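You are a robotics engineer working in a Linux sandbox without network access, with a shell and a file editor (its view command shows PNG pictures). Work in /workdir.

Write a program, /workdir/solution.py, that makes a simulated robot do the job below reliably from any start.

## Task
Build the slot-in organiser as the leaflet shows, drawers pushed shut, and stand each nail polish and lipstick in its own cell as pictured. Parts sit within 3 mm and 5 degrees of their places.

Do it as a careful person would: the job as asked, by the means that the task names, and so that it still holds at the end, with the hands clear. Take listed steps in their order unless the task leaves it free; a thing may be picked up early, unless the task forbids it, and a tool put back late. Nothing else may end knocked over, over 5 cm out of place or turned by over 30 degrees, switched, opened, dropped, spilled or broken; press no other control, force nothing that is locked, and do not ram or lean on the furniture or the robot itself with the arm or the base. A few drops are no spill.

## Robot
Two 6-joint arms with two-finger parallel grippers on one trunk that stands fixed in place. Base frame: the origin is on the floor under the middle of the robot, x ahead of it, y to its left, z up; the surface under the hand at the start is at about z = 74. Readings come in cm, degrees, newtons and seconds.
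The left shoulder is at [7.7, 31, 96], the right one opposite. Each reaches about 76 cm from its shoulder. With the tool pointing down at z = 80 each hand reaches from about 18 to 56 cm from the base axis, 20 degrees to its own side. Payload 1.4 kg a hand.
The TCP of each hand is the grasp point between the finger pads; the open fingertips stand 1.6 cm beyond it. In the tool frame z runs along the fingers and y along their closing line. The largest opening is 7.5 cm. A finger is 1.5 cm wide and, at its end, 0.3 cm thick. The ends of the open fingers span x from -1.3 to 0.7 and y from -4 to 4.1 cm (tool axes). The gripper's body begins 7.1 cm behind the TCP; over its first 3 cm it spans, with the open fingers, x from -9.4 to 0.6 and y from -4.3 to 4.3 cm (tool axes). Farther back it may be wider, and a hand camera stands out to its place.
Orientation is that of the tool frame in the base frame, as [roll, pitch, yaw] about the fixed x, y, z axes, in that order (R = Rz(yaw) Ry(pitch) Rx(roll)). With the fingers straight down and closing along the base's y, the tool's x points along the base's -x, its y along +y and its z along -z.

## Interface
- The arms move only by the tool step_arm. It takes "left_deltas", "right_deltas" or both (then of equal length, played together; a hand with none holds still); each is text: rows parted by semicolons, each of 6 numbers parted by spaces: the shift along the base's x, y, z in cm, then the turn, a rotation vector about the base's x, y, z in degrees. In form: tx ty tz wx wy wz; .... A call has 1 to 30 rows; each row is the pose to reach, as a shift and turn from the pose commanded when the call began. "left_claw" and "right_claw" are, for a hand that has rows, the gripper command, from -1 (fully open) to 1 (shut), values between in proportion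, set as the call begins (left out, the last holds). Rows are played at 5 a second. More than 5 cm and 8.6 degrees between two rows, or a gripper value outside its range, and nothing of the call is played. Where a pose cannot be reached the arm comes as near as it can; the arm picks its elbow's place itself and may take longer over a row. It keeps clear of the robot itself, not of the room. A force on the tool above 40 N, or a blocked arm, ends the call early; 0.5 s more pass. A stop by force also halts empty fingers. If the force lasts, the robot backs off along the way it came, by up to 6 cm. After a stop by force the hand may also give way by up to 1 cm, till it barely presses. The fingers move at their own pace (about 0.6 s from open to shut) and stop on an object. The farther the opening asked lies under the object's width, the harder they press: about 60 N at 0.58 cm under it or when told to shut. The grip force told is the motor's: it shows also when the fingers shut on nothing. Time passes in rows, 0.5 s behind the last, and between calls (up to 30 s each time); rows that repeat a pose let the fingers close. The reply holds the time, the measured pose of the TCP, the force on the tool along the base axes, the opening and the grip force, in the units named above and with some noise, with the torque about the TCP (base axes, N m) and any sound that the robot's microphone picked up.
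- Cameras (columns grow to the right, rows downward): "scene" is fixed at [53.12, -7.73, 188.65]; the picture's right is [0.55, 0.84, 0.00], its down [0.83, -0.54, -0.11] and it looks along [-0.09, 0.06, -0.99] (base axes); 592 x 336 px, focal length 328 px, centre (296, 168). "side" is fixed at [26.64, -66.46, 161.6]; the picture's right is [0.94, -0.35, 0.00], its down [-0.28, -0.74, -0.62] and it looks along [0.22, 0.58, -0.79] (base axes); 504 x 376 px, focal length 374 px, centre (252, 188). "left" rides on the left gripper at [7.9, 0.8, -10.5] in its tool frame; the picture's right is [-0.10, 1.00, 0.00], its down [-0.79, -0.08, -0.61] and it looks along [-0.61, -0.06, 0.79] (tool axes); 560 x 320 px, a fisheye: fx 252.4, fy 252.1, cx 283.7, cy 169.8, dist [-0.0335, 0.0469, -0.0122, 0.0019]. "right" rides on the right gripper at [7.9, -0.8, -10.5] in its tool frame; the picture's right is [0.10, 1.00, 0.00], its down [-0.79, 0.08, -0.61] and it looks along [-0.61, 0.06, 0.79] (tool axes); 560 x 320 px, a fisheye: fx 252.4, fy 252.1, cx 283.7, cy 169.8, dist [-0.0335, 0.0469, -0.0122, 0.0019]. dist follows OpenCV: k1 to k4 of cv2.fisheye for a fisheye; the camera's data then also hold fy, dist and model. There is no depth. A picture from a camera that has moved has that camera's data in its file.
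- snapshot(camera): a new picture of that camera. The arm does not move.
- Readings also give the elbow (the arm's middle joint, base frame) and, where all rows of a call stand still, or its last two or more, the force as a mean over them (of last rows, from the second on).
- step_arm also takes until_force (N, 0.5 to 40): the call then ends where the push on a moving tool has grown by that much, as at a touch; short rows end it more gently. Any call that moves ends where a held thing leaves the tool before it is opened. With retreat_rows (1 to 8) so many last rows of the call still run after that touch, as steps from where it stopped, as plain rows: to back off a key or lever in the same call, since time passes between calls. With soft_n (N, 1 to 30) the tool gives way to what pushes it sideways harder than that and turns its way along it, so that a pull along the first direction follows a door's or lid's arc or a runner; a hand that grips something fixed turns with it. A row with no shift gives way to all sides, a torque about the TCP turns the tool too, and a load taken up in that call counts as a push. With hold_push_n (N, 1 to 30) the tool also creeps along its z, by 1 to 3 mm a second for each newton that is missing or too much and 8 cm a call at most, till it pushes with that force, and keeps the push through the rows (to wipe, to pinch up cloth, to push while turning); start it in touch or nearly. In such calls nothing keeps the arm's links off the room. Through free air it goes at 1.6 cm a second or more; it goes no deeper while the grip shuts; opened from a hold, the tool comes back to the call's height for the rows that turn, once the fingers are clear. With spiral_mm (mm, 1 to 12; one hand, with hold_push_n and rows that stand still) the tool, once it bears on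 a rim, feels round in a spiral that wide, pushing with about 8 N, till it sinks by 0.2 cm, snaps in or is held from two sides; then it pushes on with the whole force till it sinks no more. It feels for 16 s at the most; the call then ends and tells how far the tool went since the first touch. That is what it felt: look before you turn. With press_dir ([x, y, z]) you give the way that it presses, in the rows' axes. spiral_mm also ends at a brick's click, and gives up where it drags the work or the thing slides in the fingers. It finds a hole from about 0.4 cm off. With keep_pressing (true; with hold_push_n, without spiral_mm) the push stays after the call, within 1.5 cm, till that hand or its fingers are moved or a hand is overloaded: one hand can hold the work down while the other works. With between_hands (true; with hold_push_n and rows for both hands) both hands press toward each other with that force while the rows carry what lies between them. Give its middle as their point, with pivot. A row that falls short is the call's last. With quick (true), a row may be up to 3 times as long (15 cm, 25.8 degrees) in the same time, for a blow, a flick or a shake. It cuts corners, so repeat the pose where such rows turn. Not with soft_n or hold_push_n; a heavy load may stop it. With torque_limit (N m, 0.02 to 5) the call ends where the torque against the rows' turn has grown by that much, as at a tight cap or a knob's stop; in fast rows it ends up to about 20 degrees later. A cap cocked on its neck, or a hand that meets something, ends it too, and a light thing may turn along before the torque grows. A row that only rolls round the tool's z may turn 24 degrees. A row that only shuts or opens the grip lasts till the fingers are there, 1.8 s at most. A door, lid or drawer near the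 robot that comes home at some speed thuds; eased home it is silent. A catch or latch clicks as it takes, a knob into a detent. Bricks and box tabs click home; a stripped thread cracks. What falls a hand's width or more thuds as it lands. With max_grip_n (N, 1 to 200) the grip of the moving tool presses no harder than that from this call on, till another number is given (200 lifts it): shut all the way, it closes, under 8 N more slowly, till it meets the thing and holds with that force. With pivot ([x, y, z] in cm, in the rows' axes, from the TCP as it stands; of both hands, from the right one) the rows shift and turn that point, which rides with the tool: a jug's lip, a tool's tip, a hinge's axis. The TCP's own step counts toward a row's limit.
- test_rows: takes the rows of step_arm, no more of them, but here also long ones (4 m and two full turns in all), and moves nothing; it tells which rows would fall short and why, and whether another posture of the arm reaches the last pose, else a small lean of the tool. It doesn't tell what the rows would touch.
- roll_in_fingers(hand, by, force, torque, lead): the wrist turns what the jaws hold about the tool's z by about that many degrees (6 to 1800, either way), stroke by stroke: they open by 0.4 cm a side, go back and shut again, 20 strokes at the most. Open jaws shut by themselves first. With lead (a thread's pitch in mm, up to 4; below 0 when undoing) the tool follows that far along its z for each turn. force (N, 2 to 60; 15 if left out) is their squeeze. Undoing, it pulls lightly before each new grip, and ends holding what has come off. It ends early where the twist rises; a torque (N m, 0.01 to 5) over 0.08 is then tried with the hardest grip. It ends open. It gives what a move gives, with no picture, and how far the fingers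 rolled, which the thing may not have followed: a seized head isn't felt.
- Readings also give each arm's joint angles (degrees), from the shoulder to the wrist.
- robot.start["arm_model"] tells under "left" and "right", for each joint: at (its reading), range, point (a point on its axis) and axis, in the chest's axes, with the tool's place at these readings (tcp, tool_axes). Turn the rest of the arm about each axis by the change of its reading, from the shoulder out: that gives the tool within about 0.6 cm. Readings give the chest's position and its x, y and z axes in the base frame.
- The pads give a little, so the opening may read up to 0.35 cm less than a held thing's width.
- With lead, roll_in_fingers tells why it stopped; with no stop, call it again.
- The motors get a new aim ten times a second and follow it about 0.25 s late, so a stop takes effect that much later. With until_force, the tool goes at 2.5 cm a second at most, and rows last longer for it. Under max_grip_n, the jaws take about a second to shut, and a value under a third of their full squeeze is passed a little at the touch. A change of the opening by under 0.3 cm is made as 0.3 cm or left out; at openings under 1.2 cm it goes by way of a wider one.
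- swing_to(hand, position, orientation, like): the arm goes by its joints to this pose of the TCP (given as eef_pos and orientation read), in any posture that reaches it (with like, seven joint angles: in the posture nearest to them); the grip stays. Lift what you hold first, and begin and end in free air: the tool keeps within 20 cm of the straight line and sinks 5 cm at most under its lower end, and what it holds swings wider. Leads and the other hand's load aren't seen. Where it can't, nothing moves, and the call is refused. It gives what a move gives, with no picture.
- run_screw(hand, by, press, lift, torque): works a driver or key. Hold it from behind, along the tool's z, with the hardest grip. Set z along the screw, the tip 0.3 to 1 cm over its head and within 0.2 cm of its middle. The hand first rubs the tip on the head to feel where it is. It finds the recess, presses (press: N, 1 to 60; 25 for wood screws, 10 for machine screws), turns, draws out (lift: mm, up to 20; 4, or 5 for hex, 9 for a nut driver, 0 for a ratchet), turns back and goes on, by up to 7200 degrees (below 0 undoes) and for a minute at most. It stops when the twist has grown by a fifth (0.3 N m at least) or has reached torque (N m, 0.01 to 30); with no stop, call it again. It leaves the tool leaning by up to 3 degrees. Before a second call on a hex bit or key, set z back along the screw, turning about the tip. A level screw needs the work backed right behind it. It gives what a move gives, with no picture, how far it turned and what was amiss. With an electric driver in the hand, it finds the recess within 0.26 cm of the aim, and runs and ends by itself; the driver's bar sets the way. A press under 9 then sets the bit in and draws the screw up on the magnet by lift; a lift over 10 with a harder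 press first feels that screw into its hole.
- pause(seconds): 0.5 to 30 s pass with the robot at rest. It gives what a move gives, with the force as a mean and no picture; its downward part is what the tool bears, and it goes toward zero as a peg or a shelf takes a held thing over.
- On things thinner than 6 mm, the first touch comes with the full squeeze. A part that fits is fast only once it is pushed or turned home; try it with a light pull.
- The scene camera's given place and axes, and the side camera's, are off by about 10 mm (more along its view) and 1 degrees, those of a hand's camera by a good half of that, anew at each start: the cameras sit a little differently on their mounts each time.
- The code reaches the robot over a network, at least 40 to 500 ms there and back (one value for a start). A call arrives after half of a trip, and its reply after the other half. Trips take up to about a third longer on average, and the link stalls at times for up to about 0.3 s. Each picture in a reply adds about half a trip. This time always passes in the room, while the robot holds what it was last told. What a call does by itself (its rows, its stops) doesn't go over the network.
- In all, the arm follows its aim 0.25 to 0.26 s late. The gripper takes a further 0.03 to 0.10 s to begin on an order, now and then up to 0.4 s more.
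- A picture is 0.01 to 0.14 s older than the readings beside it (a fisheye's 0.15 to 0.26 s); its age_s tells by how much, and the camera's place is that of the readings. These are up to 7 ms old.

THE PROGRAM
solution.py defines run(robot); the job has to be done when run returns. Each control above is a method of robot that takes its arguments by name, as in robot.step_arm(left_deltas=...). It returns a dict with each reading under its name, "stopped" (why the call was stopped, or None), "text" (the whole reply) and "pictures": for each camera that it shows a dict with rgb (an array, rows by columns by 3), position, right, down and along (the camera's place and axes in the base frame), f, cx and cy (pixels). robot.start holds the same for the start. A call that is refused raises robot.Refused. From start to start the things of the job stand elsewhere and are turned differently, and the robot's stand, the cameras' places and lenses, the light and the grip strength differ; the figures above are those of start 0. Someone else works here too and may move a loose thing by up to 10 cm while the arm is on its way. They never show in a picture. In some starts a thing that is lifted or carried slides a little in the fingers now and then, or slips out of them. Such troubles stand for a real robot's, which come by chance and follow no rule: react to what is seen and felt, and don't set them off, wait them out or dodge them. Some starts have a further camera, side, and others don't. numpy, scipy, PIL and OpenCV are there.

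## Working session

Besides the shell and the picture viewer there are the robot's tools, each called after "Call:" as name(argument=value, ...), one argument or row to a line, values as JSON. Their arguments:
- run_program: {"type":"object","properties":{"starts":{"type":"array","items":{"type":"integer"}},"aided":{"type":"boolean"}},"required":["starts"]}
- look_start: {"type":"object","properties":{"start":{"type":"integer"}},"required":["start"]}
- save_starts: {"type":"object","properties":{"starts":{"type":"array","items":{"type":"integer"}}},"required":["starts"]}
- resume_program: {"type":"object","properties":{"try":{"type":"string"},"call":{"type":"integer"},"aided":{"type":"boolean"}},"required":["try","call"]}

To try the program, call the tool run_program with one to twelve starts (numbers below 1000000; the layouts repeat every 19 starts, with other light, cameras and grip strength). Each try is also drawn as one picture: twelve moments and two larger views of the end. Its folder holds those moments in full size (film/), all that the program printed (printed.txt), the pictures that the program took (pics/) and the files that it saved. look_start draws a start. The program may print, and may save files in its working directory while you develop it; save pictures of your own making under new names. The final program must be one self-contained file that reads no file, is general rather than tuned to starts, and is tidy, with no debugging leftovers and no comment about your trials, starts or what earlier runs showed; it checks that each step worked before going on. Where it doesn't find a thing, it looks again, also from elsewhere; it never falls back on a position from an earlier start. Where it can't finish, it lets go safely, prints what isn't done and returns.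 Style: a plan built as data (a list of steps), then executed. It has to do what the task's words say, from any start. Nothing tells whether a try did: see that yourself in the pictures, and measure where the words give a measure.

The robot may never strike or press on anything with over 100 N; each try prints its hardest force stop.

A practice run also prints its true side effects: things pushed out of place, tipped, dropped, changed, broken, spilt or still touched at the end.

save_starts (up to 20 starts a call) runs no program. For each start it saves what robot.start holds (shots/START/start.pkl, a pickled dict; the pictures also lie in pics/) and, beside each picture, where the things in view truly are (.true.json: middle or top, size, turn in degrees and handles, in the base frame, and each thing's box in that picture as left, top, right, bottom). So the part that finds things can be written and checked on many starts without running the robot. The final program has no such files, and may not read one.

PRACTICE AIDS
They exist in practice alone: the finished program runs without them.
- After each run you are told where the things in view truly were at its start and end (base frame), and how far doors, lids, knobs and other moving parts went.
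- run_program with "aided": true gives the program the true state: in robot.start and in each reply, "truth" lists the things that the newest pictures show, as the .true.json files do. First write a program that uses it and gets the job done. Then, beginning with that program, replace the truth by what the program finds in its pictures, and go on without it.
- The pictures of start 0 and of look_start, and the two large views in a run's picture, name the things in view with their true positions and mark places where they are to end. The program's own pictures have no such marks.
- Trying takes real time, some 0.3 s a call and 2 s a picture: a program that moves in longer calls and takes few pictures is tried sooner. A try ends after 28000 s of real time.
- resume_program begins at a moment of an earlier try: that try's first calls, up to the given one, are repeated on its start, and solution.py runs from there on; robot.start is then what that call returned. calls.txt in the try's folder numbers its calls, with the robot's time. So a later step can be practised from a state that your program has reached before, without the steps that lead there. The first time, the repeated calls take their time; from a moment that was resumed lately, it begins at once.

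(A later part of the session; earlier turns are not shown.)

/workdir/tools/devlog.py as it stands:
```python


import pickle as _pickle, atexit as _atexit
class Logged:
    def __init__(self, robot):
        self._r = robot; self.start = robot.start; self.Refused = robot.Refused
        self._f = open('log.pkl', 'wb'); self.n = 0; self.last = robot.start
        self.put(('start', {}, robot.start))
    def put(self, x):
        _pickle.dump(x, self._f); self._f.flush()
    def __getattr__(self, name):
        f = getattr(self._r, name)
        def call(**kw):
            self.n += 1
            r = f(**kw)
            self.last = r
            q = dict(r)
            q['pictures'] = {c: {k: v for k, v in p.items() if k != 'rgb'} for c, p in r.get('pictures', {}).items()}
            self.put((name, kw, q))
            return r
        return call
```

```bash
cd /workdir; cat src/80_strokes.py src/82_handling.py
```

```text
# ----------------------------------------------------------------------------------------------
# How each part is worked into its place. Poses, pushes (N) and spots are in the axes of that place.
# ----------------------------------------------------------------------------------------------

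# The part goes to a pose and pushes there at one of its spots, while it is shaken by so much along and about its
# axes; afterwards that spot has to lie under a height. The first stroke of each list is in free air.
Stroke = collections.namedtuple("Stroke", "at push spot rows shake under",
                                defaults=((0, 0, 0), (0, 0, 0), 5, (0, 0, 0, 0, 0, 0), np.inf))


def back_panel_strokes(end, face):
    """A lower corner finds the groove, slides to its end, and the rest of the edge follows it down."""
    corner = np.array([10.1 * end, 0.3 * face, 0])
    tilted, pitched = about(corner, (-6 * face, 4 * end, 0)), about(corner, (0, 4 * end, 0))
    return [Stroke(shift(-0.45 * end, -0.3 * face, 1.5) @ tilted),
            Stroke(shift(-0.45 * end, -0.3 * face, 0.7) @ tilted, (0, 0, -1.2), corner),
            Stroke(shift(-0.45 * end, 0.15 * face, 0.4) @ tilted, (0, 0.8 * face, -1.2), corner, 8),
            Stroke(shift(-0.2 * end, 0, 0.1) @ pitched, (0.8 * end, 0, -1.2), corner, 6, under=0.55),
            Stroke(shift(0.1 * end, 0, 0) @ about(corner, (0, 2.6 * end, 0)), (1.0 * end, 0, -1.5), corner, 6),
            Stroke(shift(0.1 * end, 0, 0), (1.0 * end, 0, -3), (0, 0, 0), 12, (0, 0, 0, 2, 0, 1)),
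            Stroke(np.eye(4), (0, 0, -5), (0, 0, 0), 10, (0.1, 0, 0, 1, 0, 0.5))]


def side_panel_strokes(end, face):
    """The panel's body finds the back panel's slot, sinks to its floor, and slides forward till its own slot drops
    over the back panel."""
    joint = np.array([GROOVE_Y - SIDE_Y, 0, 0])
    edge = np.array([2.6, 0.3 * face, 0])
    rolled, pitched = about(edge, (-6 * face, 0, 0)), about(joint, (0, 8, 0))
    return [Stroke(shift(1.0, -0.3 * face, 6.7) @ rolled),
            Stroke(shift(1.0, -0.3 * face, 6.0) @ rolled, (0, 0, -1.0), edge),
            Stroke(shift(1.0, 0.15 * face, 5.8) @ rolled, (0, 1.2 * face, -1.0), edge, 8),
            Stroke(shift(1.0, 0, 5.3), (0, 0, -1.0), edge, 10, (0, 0.15, 0, 1.5, 0, 1), under=5.7),
            Stroke(shift(0.9, 0, 2.9) @ pitched, (0, 0, -0.8), joint, 8, under=3.4),
            Stroke(shift(-0.35, 0, 2.8) @ pitched, (-0.8, 0, -0.8), joint, 14),
            Stroke(shift(0, 0, 2.3), (0, 0, -1.0), joint, 14, (0.1, 0.15, 0, 1.5, 0, 0), under=2.7),
            Stroke(shift(0, 0, 0.7), (0, 0, -1.2), (0, 0, 0), 10, (0, 0, 0, 1, 1, 0), under=1.3),
            Stroke(np.eye(4), (0, 0, -1.2), (0, 0, 0), 24, (0.15, 0, 0, 1, 1, 2.5)),
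            Stroke(np.eye(4), (0, 0, -5), (0, 0, 0), 8, (0, 0, 0, 0.7, 0.7, 0.5))]


def deck_strokes(end, face):
    """The front tips of the side panels find their grooves one after the other, and the grooves' ends; then the
    deck comes down on the back panel."""
    tip, front = np.array([GROOVE_X * end, -4.4, 0]), np.array([0, -4.4, 0])
    tilted, pitched = about(tip, (4, 4 * end, 0)), about(front, (4, 0, 0))
    return [Stroke(shift(0.3 * end, -0.5, 1.3) @ tilted),
            Stroke(shift(0.3 * end, -0.5, 0.45) @ tilted, (0, 0, -1.2), tip),
            Stroke(shift(-0.25 * end, -0.5, 0.3) @ tilted, (-1.2 * end, 0, -1.2), tip, 10),
            Stroke(shift(0, -0.5, 0.15) @ pitched, (0, 0, -1.5), front, 20, (0.2, 0, 0, 0, 0, 0)),
            Stroke(shift(0, 0.1, 0.1) @ pitched, (0, 1.2, -1.2), front, 10),
            Stroke(np.eye(4), (0, 0.5, -2), (0, 2, 0), 24, (0, 0.2, 0, 0, 0, 0.7)),
            Stroke(np.eye(4), (0, 0, -5), (0, 1, 0), 10, (0.1, 0.1, 0, 1, 0.7, 0.4))]


def long_divider_strokes(end, face):
    """One end dips into the well and finds its notch from inside; then the other end is shaken into its own."""
    tip = np.array([8.85 * end, 0, 0])
    pitched = about(tip, (0, 6 * end, 0))
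    return [Stroke(shift(-0.8 * end, 0, 3.0) @ pitched),
            Stroke(shift(-0.8 * end, 0, 1.4) @ pitched),
            Stroke(shift(0.05 * end, 0, 1.4) @ pitched, (1.2 * end, 0, 0), tip + UP, 20, (0, 0.3, 0, 0, 0, 0)),
            Stroke(shift(0.05 * end, 0, 1.4), (1.5 * end, 0, -1), tip, 24, (0, 0, 0, 0, 0, 2)),
            Stroke(np.eye(4), (0, 0, -1.5), (0, 0, 0), 10, (0, 0, 0, 2, 1, 0.5)),
            Stroke(np.eye(4), (0, 0, -5), (0, 0, 0), 6)]


def short_divider_strokes(end, face):
    """The divider's body finds the long divider's slot; one end dips and finds its notch, and the other follows."""
    edge, tip = np.array([0.9 * end, 0.2 * face, 0]), np.array([4.15 * end, 0, 0])
    rolled, pitched = about(edge, (-7 * face, 0, 0)), about(edge, (0, 8 * end, 0))
    return [Stroke(shift(-0.9 * end, -0.2 * face, 3.7) @ rolled),
            Stroke(shift(-0.9 * end, -0.2 * face, 2.9) @ rolled, (0, 0, -1.2), edge),
            Stroke(shift(-0.9 * end, 0.15 * face, 2.7) @ rolled, (0, 1.2 * face, -1.2), edge, 8),
            Stroke(shift(-0.9 * end, 0, 2.1) @ pitched, (0, 0, -1.2), edge, 10, (0, 0.15, 0, 1.5, 0, 1), under=2.7),
            Stroke(shift(0, 0, 2.1) @ pitched, (1.2 * end, 0, 0), tip + UP, 20, (0, 0, 0, 0, 0, 3)),
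            Stroke(shift(0, 0, 1.3), (1.0 * end, 0, -1.2), (0, 0, 0), 14, (0, 0, 0, 1.5, 0, 1.5)),
            Stroke(shift(0, 0, 0.5), (0, 0, -1.2), (0, 0, 0), 16, (0.2, 0, 0, 1.5, 1.5, 0)),
            Stroke(np.eye(4), (0, 0, -5), (0, 0, 0), 8, (0, 0, 0, 1, 1, 1))]


def drawer_strokes(end, face):
    """The drawer's rear edge is set on the base's lip under the deck; one corner leads into the bay and finds its
    side; then the drawer slides in as far as the fingers allow."""
    heel, corner = np.array([0, 4.9, 0]), np.array([4.1 * end, 4.9, 0])
    raised, askew = about(heel, (9, 0, 0)), about(corner, (0, 0, 5 * end))
    return [Stroke(shift(0, -11, 0.6)),
            Stroke(shift(-0.35 * end, -8.55, 0.6) @ raised, (0, 0.2, 0), heel, 10),
            Stroke(shift(-0.35 * end, -8.5, 0.05) @ raised, (0, 0.3, -0.6), heel),
            Stroke(shift(-0.35 * end, -8.3, -0.05) @ askew, (0, 0.2, -0.6), heel, 6),
            Stroke(shift(-0.35 * end, -7.65, -0.05) @ askew, (0, 0.3, -0.5), heel),
            Stroke(shift(0.15 * end, -7.65, -0.05) @ askew, (0.8 * end, 0.2, -0.5), corner, 6),
            Stroke(shift(0.1 * end, -7.3, -0.05), (0.6 * end, 0.5, -0.5), heel, 14, (0.2, 0, 0, 0, 0, 0)),
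            Stroke(shift(0, -6.0, 0), (0, 0.5, -0.3), heel, 10, (0.15, 0, 0, 0, 0, 1)),
            Stroke(shift(0, -3.2, 0), (0, 0.5, 0), heel, 12, (0, 0, 0, 0, 0, 1))]


def bottle_strokes(end, face):
    return [Stroke(shift(z=3.8)), Stroke(shift(z=0.3), rows=8), Stroke(np.eye(4), (0, 0, -1))]


STROKES = {BACK: back_panel_strokes, SIDE: side_panel_strokes, DECK: deck_strokes, LONG: long_divider_strokes,
           SHORT: short_divider_strokes, DRAWER: drawer_strokes,
           **{SHAPES[name]: bottle_strokes for name in POLISHES + LIPSTICKS}}


def variants(shape):
    """The lists of strokes for a part, with either end and either face leading."""
    ends = (1, -1) if isinstance(shape, Solid) else (1,)
    faces = (1,) if shape in (DECK, LONG, DRAWER) else ends
    return [STROKES[shape](end, face) for end in ends for face in faces]


def courses(shape):
    return [[stroke.at for stroke in strokes] for strokes in variants(shape)]


def stations(shape):
    """A rough course: where a part is, untilted, at the first and at the last of its strokes."""
    strokes = STROKES[shape](0, 0)
    return [[pose(strokes[0].at[:3, 3]), strokes[-1].at]]


def place_on_base(name):
    parent, at = PLACES[name]
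    return at if parent == "base" else place_on_base(parent) @ at


# ----------------------------------------------------------------------------------------------
# Taking, dragging and setting down
# ----------------------------------------------------------------------------------------------


class Lost(Failed):
    """A thing is not where it was taken to be."""

    def __init__(self, thing):
        super().__init__(f"the {thing.name} is not where it was")
        self.thing = thing


def company(world, *things):
    """These things, what carries them, and their neighbours."""
    group = list(things) + world.near(things[-1].centre, 7)
    for thing in group:
        if isinstance(thing.on, Thing):
            group.append(thing.on)
    return list(dict.fromkeys(group))


def behold(world, arms, *things):
    """Looks at things and their neighbours; the things have to show."""
    sight = world.look(arms, company(world, *things)).adopt()
    for thing in reversed(things):
        if not sight.sure(thing, pieces=8):
            raise Lost(thing)
    return sight


def reach_for(world, arm, thing, grip, push=(0, 0, 0), shut=0.0):
    """Brings the open fingers round a thing, to a grip given in its axes, and shuts them."""
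    ways = GRASPS[thing.shape]
    top = thing.shape.hull[1, 2] if thing.shape is not RACK else TRAY_FLOOR + 3 * (world["middle divider"].on is thing)
    depth = (max(top, 1.3) - apply(grip, TIP * UP)[2] + 0.5) / -grip[2, 2] + 0.3
    travel(world, arm, arm.within_reach(shift(z=1.5) @ thing.T @ grip @ shift(z=-depth - 2.5)))
    thing.spread = np.maximum(thing.spread, STANDING * (thing.on is None))
    behold(world, [arm], thing)
    world.grip(arm, ways.opening)
    for _ in range(3):
        world.glide(arm, [thing.T @ grip @ shift(z=-depth)])
        behold(world, [arm], thing)
        if apart(arm.T, thing.T @ grip @ shift(z=-depth))[0] < 0.6:
            break
    world.move(arm, [thing.T @ grip], 0.6, push=push, spot=TIP * UP)
    before = arm.T
    world.grip(arm, shut)
    if not -0.35 < arm.opening - ways.width < 0.35:
        world.grip(arm, ways.opening)
        world.move(arm, [arm.T @ shift(z=-depth - 1)])
        raise Failed(f"the fingers did not shut on the {thing.name}")
    return before


def pick(world, thing, hold):
    """Takes a thing and draws it clear of what it stood on or in."""
    arm, ways, seated = hold.arm, GRASPS[thing.shape], thing.rides_on(world["base"])
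    grip = hold.take @ ways.taken[hold.index, hold.slant]
    miss = offset(thing.T @ grip, reach_for(world, arm, thing, grip)) * (1, 0, 1, 0, 1, 0)
    thing.put(arm, inv(ways.held[hold.index] @ step(miss)), IN_HAND, pose(ways.points[hold.index]))
    arm.holds = thing
    if seated:
        withdraw(world, arm)
    else:
        world.move(arm, [pose(0.9 * (thing.T[:3, 2] + UP)) @ arm.T], 0.5)


def seat_of(world, thing):
    parent, at = PLACES[thing.name]
    return world[parent].T @ at


def way_out(thing):
    return np.array([0, -1.0, 0]) if thing.shape is DRAWER else UP


def withdraw(world, arm):
    """Draws a held part straight out of its place, to where its strokes begin."""
    thing, seat = arm.holds, seat_of(world, arm.holds)
    back = np.abs(way_out(thing)) * (variants(thing.shape)[0][0].at - inv(seat) @ thing.T)[:3, 3]
    world.move(arm, [pose(seat[:3, :3] @ back) @ arm.T], 0.5)


def let_go(world, arm, on, spread):
    """Opens the fingers round what they hold, which now rests on something, and draws them back."""
    thing, ways = arm.holds, GRASPS[arm.holds.shape]
    rests, arm.holds = thing.T, None
    thing.put(on, rests if on is None else inv(on.T) @ rests, spread)
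    world.relax(arm)
    world.grip(arm, ways.width + 1.2)
    world.move(arm, [shift(z=0.7) @ arm.T @ shift(z=-3.3)], 0.8)


def parking_spots(world, thing):
    """Free places on the table for a thing, with their costs."""
    yaws = range(0, 360, 30) if thing.shape is DRAWER else [0]
    spots = np.array([(x, y, TABLE + 1) for x in np.arange(26, 60, 2.5) for y in np.arange(-66, 66, 2.5)])
    size = 6.0 if thing.shape is DRAWER else 1.6
    balls = np.c_[spots, np.full(len(spots), size)]
    gap = np.min([gaps_to_boxes(balls, other.T, other.shape.hull[None]) + 2.5 * (other.shape in (TRAY, RACK))
                  for other in world.known() + world.fixtures if other is not thing], 0)
    gap = np.minimum(gap, gaps_to_balls(balls, world.kept_free) + 2.5) if len(world.kept_free) else gap
    free = (gap > 3.2) & (world.on_table(spots) > size + 2)
    costs = 12 / gap + 0.04 * np.linalg.norm(spots - thing.centre, axis=1)
    return (np.array([flat(x, y, TABLE, yaw) for x, y, _ in spots[free] for yaw in yaws]),
            np.repeat(costs[free], len(yaws)))


def park(world, thing):
    """Sets a bottle or a drawer down at a free place from which it can be taken to where it belongs."""
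    ways, (spots, costs), lifted = GRASPS[thing.shape], parking_spots(world, thing), [[shift(z=2), np.eye(4)]]
    goal = world.site @ place_on_base(thing.name)
    there = {arm: giving(arm, thing.shape, spots, lifted).min(1) + ways.costs for arm in world.arms}
    now = np.min([(there[arm] + taking(arm, thing.shape, thing.T).min((0, 2))).min(1) for arm in world.arms], 0)
    later = np.min([(there[arm] + giving(arm, thing.shape, goal, stations(thing.shape)).min(0)).min(1)
                    for arm in world.arms], 0)
    costs = costs + now + np.minimum(later, 8 + 0.2 * np.linalg.norm(spots[:, :3, 3] - goal[:3, 3], axis=1))
    for k in np.argsort(costs)[:min(8, np.isfinite(costs).sum())]:
        hold = choose(world, thing, spots[k], lifted)
        if hold:
            pick(world, thing, hold)
            return set_down(world, hold.arm, spots[k] @ hold.give)
    raise Failed(f"no free place for the {thing.name}")


def set_down(world, arm, T):
    thing = arm.holds
    travel(world, arm, shift(z=2) @ T @ inv(thing.at))
    world.look([arm], company(world, thing)).adopt()
    world.move(arm, [shift(z=0.4) @ T @ inv(thing.at)], 0.6)
    world.move(arm, [T @ inv(thing.at)], 0.15, push=-1.5 * UP)
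    let_go(world, arm, None, ROUGH / 2)
    thing.at = flat(*thing.at[:2, 3], TABLE, yaw_of(thing.at))
    behold(world, [arm], thing)


def in_the_way(world, balls, margin=1.0):
    return [thing for thing in world.small() if gaps_to_boxes(balls, thing.T, thing.shape.hull[None]).min() < margin]


def clear(world, balls, but=()):
    """Parks the bottles and drawers that stand among some balls."""
    kept, world.kept_free = world.kept_free, np.vstack([world.kept_free, balls])
    try:
        for thing in in_the_way(world, balls):
            if thing not in but:
                park(world, thing)
    finally:
        world.kept_free = kept


def glide_path(start, goal, via=None, long_way=False):
    """Poses on the table from one to another: straight, or by a point at which all the turning is done."""
    angle = wrap(yaw_of(goal) - yaw_of(start))
    angle -= long_way * math.copysign(360, angle)
    marks = [np.r_[start[:2, 3], 0], np.r_[goal[:2, 3], angle]]
    if via is not None:
        marks[1:1] = [np.r_[via, 0], np.r_[via, angle]]
    rows = [marks[0]]
    for a, b in zip(marks, marks[1:]):
        rows += list(np.linspace(a, b, math.ceil(np.linalg.norm((b - a) / (2.5, 2.5, 12))) + 1)[1:])
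    return np.array([flat(x, y, TABLE, yaw_of(start) + yaw) for x, y, yaw in rows])


def drags(world, thing, path, crowded):
    """The cheapest series of grips that drag a thing along a path: their cost, and for each the arm, the grip and
    the poses."""
    ways, but = GRASPS[thing.shape], [thing, world["middle divider"]] + world.small()
    grips = ways.taken.reshape(-1, 4, 4)
    fixed = (ways.costs[:, None] + ways.slant_costs).ravel()
    poses = path[:, None] @ grips
    costs = np.array([strain(arm, poses, 1.5) + fixed for arm in world.arms])
    if crowded:
        costs[costs > np.sort(costs, axis=2)[:, :, 150:151]] = np.inf
        costs = np.array([crowding(world, each, shift(z=0.9) @ poses, ways.opening, but) for each in costs])
    plans = {len(path) - 1: (0.0, [])}
    for first in reversed(range(len(path) - 1)):
        worst, plans[first] = np.maximum.accumulate(costs[:, first:], axis=1), (np.inf, [])
        for last in range(first + 1, len(path)):
            side, k = np.unravel_index(np.argmin(worst[:, last - first]), worst[:, 0].shape)
            cost = 3 + worst[side, last - first, k] + plans[last][0]
            if cost < plans[first][0]:
                plans[first] = (cost, [(world.arms[side], grips[k], path[first:last + 1])] + plans[last][1])
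    return plans[0]


def drag(world, thing, arm, grip, path, pull):
    """Pinches a rib of a thing and slides it along a path, pulling with so many newtons."""
    riders = [other for other in world.small() if world.floor(other.centre) > TABLE and thing.shape is RACK
              and (np.abs(apply(inv(thing.T), other.centre)[:2]) < thing.shape.hull[1, :2]).all()]
    swept = [moved(T, thing.balls) for T in path]
    hand = np.vstack([moved(T @ grip @ shift(z=-back), hand_balls(OPEN / 2)) for T in path for back in (0, 3)])
    first = len(hand) // len(path)
    clear(world, np.vstack(swept + [hand]), but=set(riders) - set(in_the_way(world, hand[:first], 0.5)))
    riders = [other for other in riders if other.T[2, 3] > TABLE + 0.25]
    reach_for(world, arm, thing, grip, push=-3 * UP, shut=GRASPS[thing.shape].width - 0.22)
    before, held = thing.T, inv(arm.T) @ thing.T
    way = pull * unit(path[-1][:3, 3] - path[0][:3, 3])
    try:
        world.move(arm, [T @ inv(held) for T in path[1:]], 0.9, 3.5, push=way - 3.5 * UP, spot=TIP * UP)
    finally:
        now = arm.T @ held
        thing.put(None, flat(*now[:2, 3], TABLE, yaw_of(now)), ROUGH / 2)
        for other in riders:
            other.put(None, thing.T @ inv(before) @ other.T, ROUGH / 2)
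        world.relax(arm)
        world.grip(arm, GRASPS[thing.shape].opening)
        world.move(arm, [arm.within_reach(shift(z=1.5) @ arm.T @ shift(z=-4))])
    behold(world, [arm], thing)
```

```bash
cd /workdir; cat src/85_steps.py src/88_recover.py src/90_plan.py; cat exp/go.py; cat tools/go.py; cat tools/mock.py
```

```text
# ----------------------------------------------------------------------------------------------
# The steps of the job
# ----------------------------------------------------------------------------------------------

# Room for the organiser, and in front of it for the drawers to go in.
WORK_ROOM = np.array([(x, y, 2, 3.0) for x in np.linspace(-10, 10, 7) for y in np.linspace(-15, 5, 7)])


KNOB = (0, -5.2, 2.0)

# How far the lower corners of a part may be seen from their places: along x and y, and upward.
LEEWAY = {**{shape: (0.35, 0.4, 0.3) for shape in (BACK, SIDE, DECK, LONG, SHORT)}, DRAWER: (0.6, 1, 0.6),
          **{SHAPES[name]: (0.9, 0.9, 0.7) for name in POLISHES + LIPSTICKS}}


def carrying(world, racks, sites, course_of):
    """The cost of carrying all the parts to their places, for each place of the rack and each of the organiser."""
    costs = 0
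    for name in ["deck", *RAILS, *DRAWERS]:
        thing, ways = world[name], []
        starts = racks @ thing.at if thing.on is world["rack"] else thing.T[None]
        for arm in world.arms:
            take = taking(arm, thing.shape, starts).min((1, 3)) + GRASPS[thing.shape].costs
            give = giving(arm, thing.shape, sites @ place_on_base(name), course_of(thing.shape)).min(1)
            ways.append(((np.minimum(take, 6) if name in DRAWERS else take)[:, None] + give).min(-1))
        costs = costs + np.minimum(*ways)
    return costs


def choose_site(world):
    """Decides where the organiser is to stand and how far the rack is to be drawn near, so that every part can be
    carried straight to its place."""
    base, rack = world["base"], world["rack"]
    pulls = np.arange(0, 18, 1.5)
    racks = np.array([rack.T @ shift(y=-pull) for pull in pulls])
    racks = racks[world.on_table(racks[:, :3, 3]) > 6]
    sites = np.array([flat(x, y, TABLE, yaw) for x in np.arange(33, 52, 1.5) for y in range(-28, 13, 2)
                      for yaw in range(-135, -44, 15)])
    rim = np.array([(x, y, 0.5, 0.1) for x in np.linspace(-10.7, 10.7, 7) for y in np.linspace(-5.8, 5.8, 4)])
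    points = np.array([moved(T, rim) for T in sites])
    gap = np.min([gaps_to_boxes(points.reshape(-1, 4), T, hull[None]).reshape(len(sites), -1).min(1) for T, hull in
                  [(racks[-1], RACK.hull)] + [(other.T, other.shape.hull) for other in world.trays() + world.fixtures]], 0)
    free = (gap > 1.5) & (world.on_table(points).min(1) > 1.5)
    sites, costs = sites[free], 4 / gap[free] + np.where(pulls[:len(racks)], 2 + 0.2 * pulls[:len(racks)], 0)[:, None]
    costs = costs + [0.7 * len(in_the_way(world, moved(T, WORK_ROOM))) for T in sites]
    best = np.argsort((costs + carrying(world, racks, sites, stations)).min(0))[:40]
    sites = sites[best]
    costs = costs[:, best] + carrying(world, racks, sites, courses)
    if not np.isfinite(costs).any():
        raise Failed("there is no place for the organiser that the hands can reach")
    near, site = np.unravel_index(np.argmin(costs), costs.shape)
    world.site, world.rack_home, world.rack_near = sites[site], rack.T, racks[near]
    swept = [moved(T, rack.balls) for T in racks[:near + 1]]
    world.kept_free = np.vstack([moved(world.site, WORK_ROOM)] + swept)


def slide(world, thing, goal, pull, vias=(None,)):
    """Drags a thing over the table to a goal."""
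    fixed = [thing] + world.small() + [other for other in world.known() if other.on is thing]
    for _ in range(5):
        if (np.array(apart(thing.T, goal)) < (1.5, 6)).all():
            return
        paths = [glide_path(thing.T, goal, via, long_way) for via in vias for long_way in (False, True)[:len(vias)]]
        rooms = [world.room(shift(z=0.2) @ path, thing.balls + (0, 0, 0.5, 0), fixed) for path in paths]
        ranked = [(drags(world, thing, path, False)[0] + 0.1 * len(path) + 0.7 * len(in_the_way(
            world, np.vstack([moved(T, thing.balls) for T in path]))), k)
                  for k, (path, room) in enumerate(zip(paths, rooms)) if room.min() > min(0.6, room[0] - 0.2, room[-1] - 0.2)]
        plans = (drags(world, thing, paths[k], True) for _, k in sorted(ranked)[:6])
        plan = next((plan for cost, plan in plans if np.isfinite(cost)), None)
        if not plan:
            raise Failed(f"the {thing.name} cannot be dragged to its place")
        drag(world, thing, *plan[0], pull)
    raise Failed(f"the {thing.name} does not follow the hand")


def set_base(world, base):
    """Drags the base to the site, and clears the room round it."""
    x, y = world.site[:2, 3]
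    vias = [None, base.T[:2, 3]] + [(x + dx, y + dy) for dx in (0, 3, 7) for dy in (-5, 0, 5)]
    slide(world, base, world.site, 2.0, vias)
    world.site = base.T
    clear(world, moved(base.T, WORK_ROOM))


def draw_near(world, rack):
    slide(world, rack, world.rack_near, 5.5)


def put_back(world, rack):
    slide(world, rack, world.rack_home, 5.5)


def fetch(world, thing):
    """Takes a thing in a grasp that also serves at its place; what hinders that is moved first."""
    for _ in range(4):
        hold = choose(world, thing, seat_of(world, thing), courses(thing.shape))
        if hold:
            return pick(world, thing, hold)
        hold = choose(world, thing, seat_of(world, thing), courses(thing.shape), but=world.small())
        if hold:
            ways = GRASPS[thing.shape]
            poses = [thing.T @ hold.take @ ways.taken[hold.index, hold.slant],
                     seat_of(world, thing) @ hold.give @ ways.held[hold.index]]
            clear(world, np.vstack([moved(T, hand_balls(ways.opening)) for T in poses]), but=[thing])
        elif thing in world.small():
            park(world, thing)
        else:
            break
    raise Failed(f"the {thing.name} cannot be carried to its place")


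def best_strokes(world, arm, thing):
    """The strokes and the turn of the held part that suit the arm and leave the most room."""
    ways, seat, choices = GRASPS[thing.shape], seat_of(world, thing), []
    for strokes, turned in itertools.product(variants(thing.shape), ways.turns):
        poses = np.array([seat @ stroke.at @ turned @ inv(thing.at) for stroke in strokes])
        cost = crowding(world, strain(arm, poses, margin=0.1), poses, ways.width + 1.2, [thing]).max()
        lever = np.linalg.norm(apply(turned, thing.pivot[:3, 3])[:2] - np.array(strokes[2].spot)[:2])
        choices.append((cost + 0.05 * lever, strokes, turned))
    choices = sorted((choice for choice in choices if np.isfinite(choice[0])), key=lambda choice: choice[0])
    if not choices:
        raise Failed(f"the {thing.name} is held in a way that does not reach its place")
    choices = [choice for choice in choices if np.allclose(choice[2], choices[0][2])]
    thing.attempts += 1
    return choices[(thing.attempts - 1) % len(choices)][1:]


def work_in(world, arm, seat, turned, stroke):
    """Plays one stroke."""
    thing, shake, push = arm.holds, np.array(stroke.shake, float), np.array(stroke.push, float)
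    to_tool = turned @ inv(thing.at)
    start = inv(seat) @ arm.true(arm.aim) @ inv(to_tool)
    rows = np.arange(1, stroke.rows + 1)
    lead = stroke.rows if not shake.any() else max(4, stroke.rows // 2)
    swings = shake * np.sin(2 * math.pi * rows[:, None] / (11, 9, 5, 5, 6, 12)) * ramp(stroke.rows - rows, 0, 2)[:, None]
    poses = [blend(start, stroke.at, min(1, row / lead)) @ about(stroke.spot, swing[3:]) @ pose(swing[:3])
             for row, swing in zip(rows, swings)]
    nudges = min(0.8, 0.5 * np.linalg.norm(push)) * unit(np.diff(swings[:, :3], axis=0, prepend=0).round(3))
    world.play(arm, [arm.reading(seat @ T @ to_tool) for T in poses], seat[:3, :3] @ push,
               apply(inv(to_tool), stroke.spot), rest=1, nudges=nudges @ seat[:3, :3].T)
    spot = apply(inv(seat) @ thing.T @ inv(turned), stroke.spot)
    lag, leeway = apply(stroke.at, stroke.spot) - spot, 1.0 + np.linalg.norm(arm.sent[:3, 3] - arm.aim[:3, 3] - arm.trim)
    if spot[2] > stroke.under or np.linalg.norm(lag) > leeway or (lag * np.sign(push)).max() > 0.9:
        raise Failed(f"the {thing.name} did not slip in")


def broadside(world, thing):
    """The direction from which a flat part shows best in its place."""
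    return seat_of(world, thing)[:3, 1] if thing.name in RAILS else None


def watch(world, arm, thing, spare):
    """Brings the other hand's camera to bear on the held part and its place, if there is room for it."""
    other, across = world.other(arm), broadside(world, thing)
    points = np.vstack([top_points(thing), apply(seat_of(world, thing), corners(thing.shape.hull)[1::2] + 0.1 * UP)])
    try:
        return [arm, look_from(world, [other], points, far=24, height=40, across=across, spare=spare)]
    except NoWay:
        return [arm]


def misfit(thing, T):
    """How far a part is from a pose, in units of its leeway."""
    feet = corners(thing.shape.hull)[::2] * (isinstance(thing.shape, Solid))
    miss = apply(inv(T) @ thing.T, feet) - feet
    return (np.c_[np.abs(miss[:, :2]), miss[:, 2]] / LEEWAY[thing.shape]).max()


def confirm(world, eyes, thing, at):
    """Makes sure that a part which was let go sits at a pose on what carries it; looks again from elsewhere
    before it tells otherwise."""
    base, parent, trouble = world["base"], thing.on, Lost(thing)
    for height in (None, 55, 35):
        if height:
            eyes = [look_from(world, world.arms, top_points(thing), height=height, across=broadside(world, thing))]
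        base.spread, thing.spread = np.maximum(base.spread, STANDING), LET_GO
        if world.look(eyes, company(world, thing, parent)).adopt().sure(thing, 10):
            if misfit(thing, parent.T @ at) < 1:
                return thing.put(parent, thing.at if isinstance(thing.shape, Round) else at, SEATED)
            trouble = Failed(f"the {thing.name} does not sit in its place")
    raise trouble


def fit_in(world, thing):
    """Fetches a part, works it into its place and lets go of it there."""
    parent, base = world[PLACES[thing.name][0]], world["base"]
    if not thing.held:
        fetch(world, thing)
    arm = thing.on
    strokes, turned = best_strokes(world, arm, thing)

    def wanted(stroke):
        return seat_of(world, thing) @ stroke.at @ turned @ inv(thing.at)

    make_room(world, arm, [wanted(strokes[0]), wanted(strokes[-1])])
    travel(world, arm, arm.within_reach(shift(z=0.4 + way_out(thing)[2]) @ wanted(strokes[0])))
    eyes = watch(world, arm, thing, [wanted(strokes[-1])])
    base.spread = np.maximum(base.spread, STANDING)
    behold(world, eyes, thing, parent)
    for _ in range(3):
        world.glide(arm, [wanted(strokes[0])], 0.5, 2)
        behold(world, eyes, thing, parent)
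        if (np.array(apart(wanted(strokes[0]), arm.T)) < (0.25, 1.5)).all():
            break
    seat, at = seat_of(world, thing), PLACES[thing.name][1] @ strokes[-1].at @ turned
    try:
        for stroke in strokes[1:]:
            work_in(world, arm, seat, turned, stroke)
        base.spread = np.maximum(base.spread, STANDING)
        if not world.look(eyes, company(world, thing, parent)).adopt().sure(parent):
            raise Lost(parent)
        if misfit(thing, parent.T @ at) > 1:
            raise Failed(f"the {thing.name} did not go home")
    except Failed:
        thing.spread = IN_HAND
        world.relax(arm)
        withdraw(world, arm)
        raise
    let_go(world, arm, parent, LET_GO)
    confirm(world, eyes, thing, at)


def push_shut(world, drawer):
    """Pushes a drawer home by its knob, with the tips of the shut fingers."""
    base, ways = world["base"], []
    for arm, yaw, lean, slant in itertools.product(world.arms, (0, 180), range(-30, 31, 10), (22, 28, 34)):
        tips = grasp(KNOB, yaw, lean, -slant if yaw else slant)
        poses = np.array([drawer.T @ shift(y=-1.5) @ tips, seat_of(world, drawer) @ tips])
        cost = crowding(world, strain(arm, poses, 3), poses, 0.0, [drawer]).max()
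        ways.append((cost + (lean / 18) ** 2 + 0.03 * apart(arm.T, poses[0])[0] + 0.01 * apart(arm.T, poses[0])[1], arm, tips))
    cost, arm, tips = min(ways, key=lambda way: way[0])
    if not np.isfinite(cost):
        raise Failed(f"the knob of the {drawer.name} is out of reach")
    travel(world, arm, arm.within_reach(drawer.T @ shift(0, -2.5, 4) @ tips))
    base.spread, drawer.spread = np.maximum(base.spread, STANDING), RUNNING
    behold(world, [arm], base)
    world.grip(arm, 0)
    for push in (0.5, 1.2, 2.0):
        world.glide(arm, [drawer.T @ shift(y=-1.2) @ tips])
        world.look([arm], company(world, base, drawer)).adopt()
        seat = seat_of(world, drawer)
        world.move(arm, [seat @ shift(y=0.15) @ tips], 0.3, rest=4, push=push * seat[:3, 1], spot=TIP * UP)
        drawer.at, base.spread = PLACES[drawer.name][1], np.maximum(base.spread, STANDING)
        try:
            behold(world, [arm], base)
        finally:
            gap = max(0.0, -offset(seat_of(world, drawer), arm.T @ inv(tips))[1])
            world.move(arm, [seat @ shift(0, -2.5 - gap, 1) @ tips], 0.6)
        drawer.put(base, PLACES[drawer.name][1] @ shift(y=-gap), SEATED)
        if gap < 0.15:
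            return rest(world, arm)
    raise Failed(f"the {drawer.name} does not shut")


# ----------------------------------------------------------------------------------------------
# Getting over troubles
# ----------------------------------------------------------------------------------------------


def regroup(world, trouble):
    """Brings what is known of the room up to date after a step has failed."""
    for arm in world.arms:
        if arm.holds and arm.opening < GRASPS[arm.holds.shape].width / 2:
            thing, arm.holds = arm.holds, None
            thing.put(None, flat(*thing.T[:2, 3], world.floor(thing.centre), yaw_of(thing.T)), ROUGH)
            trouble = Lost(thing)
    if isinstance(trouble, Lost):
        thing = trouble.thing
        while isinstance(thing.on, Thing):
            thing = thing.on
        if thing.on is None:
            locate(world, thing)
        else:
            thing.spread = 1.5 * IN_HAND


# ----------------------------------------------------------------------------------------------
# The plan
# ----------------------------------------------------------------------------------------------

Step = collections.namedtuple("Step", "action things")
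PLAN = [Step(survey, []),
        Step(choose_site, []),
        Step(set_base, ["base"]),
        Step(draw_near, ["rack"]),
        *[Step(fit_in, [name]) for name in ("back panel", "left side", "right side", "deck")],
        *[Step(action, [name]) for name in DRAWERS for action in (fit_in, push_shut)],
        *[Step(fit_in, [name]) for name in ("long divider", "left divider", "right divider", "middle divider")],
        Step(put_back, ["rack"]),
        *[Step(fit_in, [name]) for name in POLISHES + LIPSTICKS]]

def run(robot):
    import traceback
    robot=Logged(robot)
    if STATE: robot.n=CALL; w=undump(robot,STATE)
    else: w=World(robot)
    for k,s in list(enumerate(PLAN))[FIRST:LAST]:
        for attempt in range(TRIES):
            dev('##',k,s.action.__name__,*s.things,attempt)
            try:
                if attempt: regroup(w,trouble)
                s.action(w,*map(w.things.get,s.things)); break
            except Failed as e:
                trouble=e
                print('FAILED',k,*s.things,'c%d'%robot.n,e); dev('FAILED',e); mark(w,'f%d_%d'%(k,attempt))
            except Exception: print(traceback.format_exc()[-700:]); return
        else: return
        mark(w,str(k+1))
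    print('done to',LAST)
"""go.py LAST TRIES [run_dir tag] : dev build that runs PLAN[tag:LAST]"""
import sys,subprocess,re
last,tries=int(sys.argv[1]),int(sys.argv[2]); call,state,first=0,'',0
if len(sys.argv)>3:
    call,state=open('/workdir/runs/%s/state_%s.txt'%(sys.argv[3],sys.argv[4])).read().split('\n'); t=sys.argv[4]
    first=1 if t=='survey' else int(re.findall(r'\d+',t)[0])
open('/workdir/exp/state.py','w').write('STATE=%r\nCALL,FIRST,LAST,TRIES=%s,%d,%d,%d\n'%(state,call,first,last,tries))
subprocess.run(['python3','/workdir/tools/build.py','/workdir/exp/state.py','/workdir/exp/go.py']+sys.argv[5:]); print('call',call)
"""mock.py state_file... : plays the plan with ideal kinematics and no pictures"""
import sys,os,time,traceback,glob
sys.path.insert(0,'/workdir/tools')
os.makedirs('/tmp/mock%d'%os.getpid(),exist_ok=True)
files=[os.path.abspath(f) for f in sys.argv[1:] if not f.startswith('-')]; V='-v' in sys.argv
os.chdir('/tmp/mock%d'%os.getpid())
for _f in sorted(glob.glob('/workdir/src/*.py'))+['/workdir/tools/devlog.py','/workdir/tools/devkit.py']: exec(compile(open(_f).read(),_f,'exec'))
class Rb: n=0; t=0; pics=0
def play(self,arm,readings,push=(0,0,0),spot=(0,0,0),rest=0,claw=None,nudges=()):
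    sl=arm.slack(np.array(readings)).min()
    if sl<-0.05: note('UNREACHABLE %.1f'%sl)
    for T in [arm.aim]+list(readings): pass
    gap=between_arms(self,arm,[arm.true(T) for T in readings[::2]]).min()
    if gap<4: note('ARMS %.1f'%gap)
    g=min(self.gaps(arm.balls(arm.true(T),arm.opening),[x for x in self.known() if x.name==getattr(self,'target',None)]).min() for T in readings)
    if g<0.05: note('HAND %.1f'%g)
    arm.aim=arm.read=readings[-1]; arm.joints=arm.solve(arm.read)[0]
    self.robot.n+=1; self.robot.t+=0.2*(len(readings)+rest)+0.8
def grip(self,arm,opening):
    arm.opening=opening or (GRASPS[self[self.target].shape].width if self.target else 0)
    if not opening and NOW[0]=='push_shut': arm.opening=0.0
class Seen:
    def adopt(s): return s
    def sure(s,*a,**k): return True
def look(self,arms,things,**k):
    self.robot.pics+=len(arms); NOW[2]=max(NOW[2],len(arms)); return Seen()
World.play,World.grip,World.look=play,grip,look
_reach=reach_for
def reach_for(world,arm,thing,grip,**k):
    world.target=thing.name; note('%s:%s'%(arm.name[0],short(thing.name)),1); return _reach(world,arm,thing,grip,**k)
NOW=['',[],0]
def note(s,plain=0):
    if not plain: s='<%s@%s>'%(s,next(fr.name for fr in traceback.extract_stack()[::-1] if fr.name not in('note','play','move','glide','relax')))
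    if s not in NOW[1] or plain: NOW[1].append(s)
for fn in files:
    w=undump(Rb(),open(fn).read().split('\n')[1]); out=[]; t0=time.process_time(); w.target=None
    for k,s in list(enumerate(PLAN))[1:]:
        NOW[:]=s.action.__name__,[],0; t=time.process_time()
        try: s.action(w,*map(w.things.get,s.things))
        except Failed as e: out.append('FAILED %d %s %s %s'%(k,s.things,NOW[1],e)); open('/workdir/v/mock_fail.txt','w').write('0\n'+dump(w)); break
        if s.action is choose_site: NOW[1].append('site(%.0f,%.0f|%.0f) pull %.1f'%(*w.site[:2,3],yaw_of(w.site),apart(w.rack_near,w.rack_home)[0]))
        if s.action is fit_in and NOW[2]<2: NOW[1].append('alone')
        if V or any(x[0] in '<sa' for x in NOW[1]) or len(NOW[1])>1: out.append('%d:'%k+' '.join(NOW[1])+(' %.0fs'%(time.process_time()-t) if V else ''))
    print(fn.split('/')[-2],'calls',w.robot.n,'pics',w.robot.pics,'t %.0f cpu %.0f'%(w.robot.t,time.process_time()-t0),' | '.join(out),flush=True)
```

```bash
cd /workdir; cat tools/log.sh tools/st.py tools/devkit.py; ls runs | tail -12; cat runs/024_start17/printed.txt | tail -20; cat runs/024_start1/printed.txt | tail -20
```

```text
#!/bin/bash
# log.sh run step [all] : the dev log of one step, without plain moves unless asked
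d=/workdir/runs/$1
awk -v s="$2" '/^## /{on=($2==s)} on' $d/dev.txt | if [ -n "$3" ]; then cat; else grep -v '^    c[0-9]* .*/[0-9]*$'; fi | sed 's/ | \(\([a-z]* [0-9.]*\/[0-9]* *\)\{1,3\}\)\([a-z]* [0-9.]*\/[0-9]* *\)*/ | \1/' | cut -c1-200
"""helpers to load a dumped state"""
import sys,os,glob
sys.path.insert(0,'/workdir/tools'); os.makedirs('/tmp/st',exist_ok=True); os.chdir('/tmp/st')
for _f in sorted(glob.glob('/workdir/src/*.py'))+['/workdir/tools/devlog.py','/workdir/tools/devkit.py']: exec(compile(open(_f).read(),_f,'exec'))
class Rb: n=0; last={}
def state(run,tag): return undump(Rb(),open('/workdir/runs/'+run+'/state_%s.txt'%tag).read().split('\n')[1])
from rl import load,picfiles,getpic
def pics(run,*ns):
    D='/workdir/runs/'+run; L=load(D); F=picfiles(D,L); out={}
    for n in ns: out[L[n][1]['camera']]=Picture(getpic(D,L,n,F))
    return out
def relook(w,run,ns,things):
    P=pics(run,*ns); d={}
    for cam,p in P.items():
        a=getattr(w,cam); p.balance(np.median(w.tints[cam],0)); a.read=p.T@inv(a.given_mount); d[a]=p
    return Sight(w,d,things)
def show(s): print(' '.join('%s%s'%(a.name[0],f(offset(a.T,s.nodes[a].T))) for a in s.views),'|',' '.join('%s %.2f/%d'%(short(x.name),*s.alone[x]) for x in s.things if s.alone[x][1]>3))

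np.set_printoptions(precision=2,suppress=True,linewidth=190)
import time as _time, base64 as _b64, zlib as _zlib
_log=open('dev.txt','w')
def dev(*a):
    print(*a,file=_log,flush=True)
def overlay(fit,view,sc=2):
    im=cv2.resize(np.clip(view.what.rgb,0,255).astype(np.uint8)[:,:,::-1],None,fx=sc,fy=sc,interpolation=cv2.INTER_CUBIC)
    for e in fit.edges:
        if e.view is not view: continue
        d,s=e.nearest(0.8); px=view.what.project(apply(inv(view.T)@e.body.T,e.p))
        for q,dd,ss in zip(px,d,s):
            cv2.circle(im,tuple(np.rint(((q+.5)*sc-.5)*16).astype(int).tolist()),14,(0,200,0) if abs(dd)<1 and ss>.2 else (0,0,255),-1,cv2.LINE_AA,4)
    return im[::-1,::-1].copy() if view.what.fisheye else im
def short(n): return ''.join(x[:3] for x in n.split())
def f(v,p=2): return '['+' '.join('%.*f'%(p if i<3 else 1,x) for i,x in enumerate(np.ravel(v)))+']'
_fit0=Sight.fit
def _fit(self):
    t=_time.process_time(); _fit0(self); t=_time.process_time()-t; n=self.world.robot.n
    try:
        cv2.imwrite('L%04d%s.jpg'%(n,'w'*(self.wider>1)),np.vstack([overlay(self.last,v) for v in self.views.values()]),[1,85])
    except Exception as e: dev('overlay',e)
    dev('  L%d%s %.1fs'%(n,'w'*(self.wider>1),t),' '.join('%s%s'%(a.name[0],f(offset(a.T,self.nodes[a].T))) for a in self.views),'|',' '.join('%s %.2f/%d'%(short(x.name),*self.alone[x]) for x in self.things if self.alone[x][1]>3),
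        *[' grip'+f(offset(x.at,inv(self.nodes[x.on].T)@self.nodes[x].T)) for x in self.things if isinstance(x.on,Arm)])
    tr=truth_list(self.world.robot.last); out=[]
    for x in self.things[:2]:
        c=apply(self.nodes[x].T,x.middle); key=x.name.split()[-1].replace('side','side panel') if 'back' not in x.name else 'back'
        cand=[t for t in tr if key in t['name'] and 'centre' in t]
        if cand:
            t=min(cand,key=lambda t:np.linalg.norm(c-t['centre'])); T=self.nodes[x].T
            out.append('%s err%s yaw %.1f/%.0f tilt %.1f/%s'%(short(x.name),f(c-t['centre']),yaw_of(T),t.get('yaw',0),tilt_of(T),t.get('tilt')))
    if out: dev('     truth',' '.join(out))
    return self
Sight.fit=_fit
_work0=work_in
def work_in(world,arm,seat,turned,stroke):
    x=arm.holds
    try: _work0(world,arm,seat,turned,stroke)
    finally:
        P=inv(seat)@x.T@inv(turned); dev('   stroke spot',f(apply(P,stroke.spot)-stroke.spot),'want',f(apply(stroke.at,stroke.spot)-stroke.spot),'rot',f(rotvec(P[:3,:3]),1),'want',f(rotvec(stroke.at[:3,:3]),1))
def truth_list(r):
    t=r.get('truth',[]); return t['things'] if isinstance(t,dict) else t
_send0=World._send
def _send(self,a,rows,claw):
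    try: _send0(self,a,rows,claw)
    finally:
        r=self.robot.last
        extra=[l[:110] for l in r['text'].split('\n') if l and not l.startswith(('time_s','left_','right_','chest','left joints','right joints'))]
        dev('    c%d t%.0f %s n%d at%s off%s F%s w%.2f/%.0f'%(self.robot.n,r['time_s'],a.name[0],len(rows),f(a.read[:3,3],1),f(np.r_[a.read[:3,3]-a.aim[:3,3],rotvec(a.read[:3,:3]@a.aim[:3,:3].T)]),f(a.force,0),a.opening,a.squeeze),*extra)
World._send=_send
_find0=Search.find
def _find(self,thing,*a,**k):
    r=_find0(self,thing,*a,**k); dev('  find',thing.name,r and '%.2f %s yaw %.0f tilt %.0f'%(r[0],f(r[1][:3,3],1),yaw_of(r[1]),tilt_of(r[1]))); return r
Search.find=_find
_facing0=Search.facing
def _facing(self,thing,T):
    r=_facing0(self,thing,T); dev('  facing',thing.name,'%.0f %.2f'%(yaw_of(T),r)); return r
Search.facing=_facing
def dump(w):
    nm=lambda x:x and x.name
    d=dict(things={x.name:{k:(nm(v) if k=='on' else v) for k,v in x.__dict__.items() if k not in('shape','balls','weight','middle')} for x in w.things.values()},
       arms={a.name:{k:(nm(v) if k=='holds' else v) for k,v in a.__dict__.items() if k!='lens'} for a in w.arms},
       fx=[(x.shape.boxes,x.at) for x in w.fixtures],rest={k:v for k,v in w.__dict__.items() if k not in('robot','left','right','arms','things','fixtures')})
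    return _b64.b64encode(_zlib.compress(_pickle.dumps(d))).decode()
def undump(robot,s):
    d=_pickle.loads(_zlib.decompress(_b64.b64decode(s))); w=World.__new__(World); w.robot=robot; w.__dict__.update(d['rest'])
    w.things={n:Thing(n,sh) for n,sh in SHAPES.items()}; w.left,w.right=w.arms=[Arm.__new__(Arm),Arm.__new__(Arm)]
    by={**w.things,'left':w.left,'right':w.right,None:None}
    for n,v in d['things'].items(): w.things[n].__dict__.update(v,on=by[v['on']])
    for n,v in d['arms'].items(): by[n].__dict__.update(v,holds=by[v['holds']])
    w.fixtures=[]
    for h,T in d['fx']: w.fixtures.append(Thing('fixture',Solid('white',list(np.reshape(h,(-1,2,3))),spacing=9))); w.fixtures[-1].put(None,T,np.zeros(6))
    return w
def mark(w,tag):
    open('state_%s.txt'%tag,'w').write('%d\n%s'%(w.robot.n,dump(w))); dev('== %s call %d cpu %.0f'%(tag,w.robot.n,_time.process_time()))

_misfit0=misfit
def misfit(thing,T):
    r=_misfit0(thing,T); dev('   misfit %.2f'%r,f(offset(T,thing.T))); return r
_learn0=Arm.learn
def _learn(self,true,cov):
    far=apart(self.seen_at,self.read); e=self.error; _learn0(self,true,cov)
    print(self.name[0],*np.r_[far,self.solve(self.read)[0],self.error,self.error-e].round(2),file=_errs,flush=True)
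Arm.learn=_learn; _errs=open('errs.txt','w')
023_start1
023_start10
023_start11
023_start12
024_start1
024_start12
024_start13
024_start14
024_start15
024_start16
024_start17
024_start18
FAILED 18 yellow polish c477 something is in the way of the left hand
FAILED 23 purple lipstick c630 the purple lipstick is not where it was
FAILED 23 purple lipstick c634 the purple lipstick is not where it was
FAILED 23 purple lipstick c638 the purple lipstick is not where it was
FAILED 23 purple lipstick c642 the purple lipstick is not where it was
FAILED 8 first drawer c183 stopped in row 8 (right hand): the held thing left the tool; the commanded pose is now the measured one
FAILED 17 teal polish c420 the teal polish is not where it was
FAILED 17 teal polish c424 the teal polish is not where it was
FAILED 17 teal polish c428 the teal polish is not where it was
FAILED 19 blue polish c493 the blue polish is not where it was
FAILED 19 blue polish c497 the blue polish is not where it was
FAILED 19 blue polish c505 the blue polish is not where it was
FAILED 19 blue polish c513 the blue polish is not where it was
```

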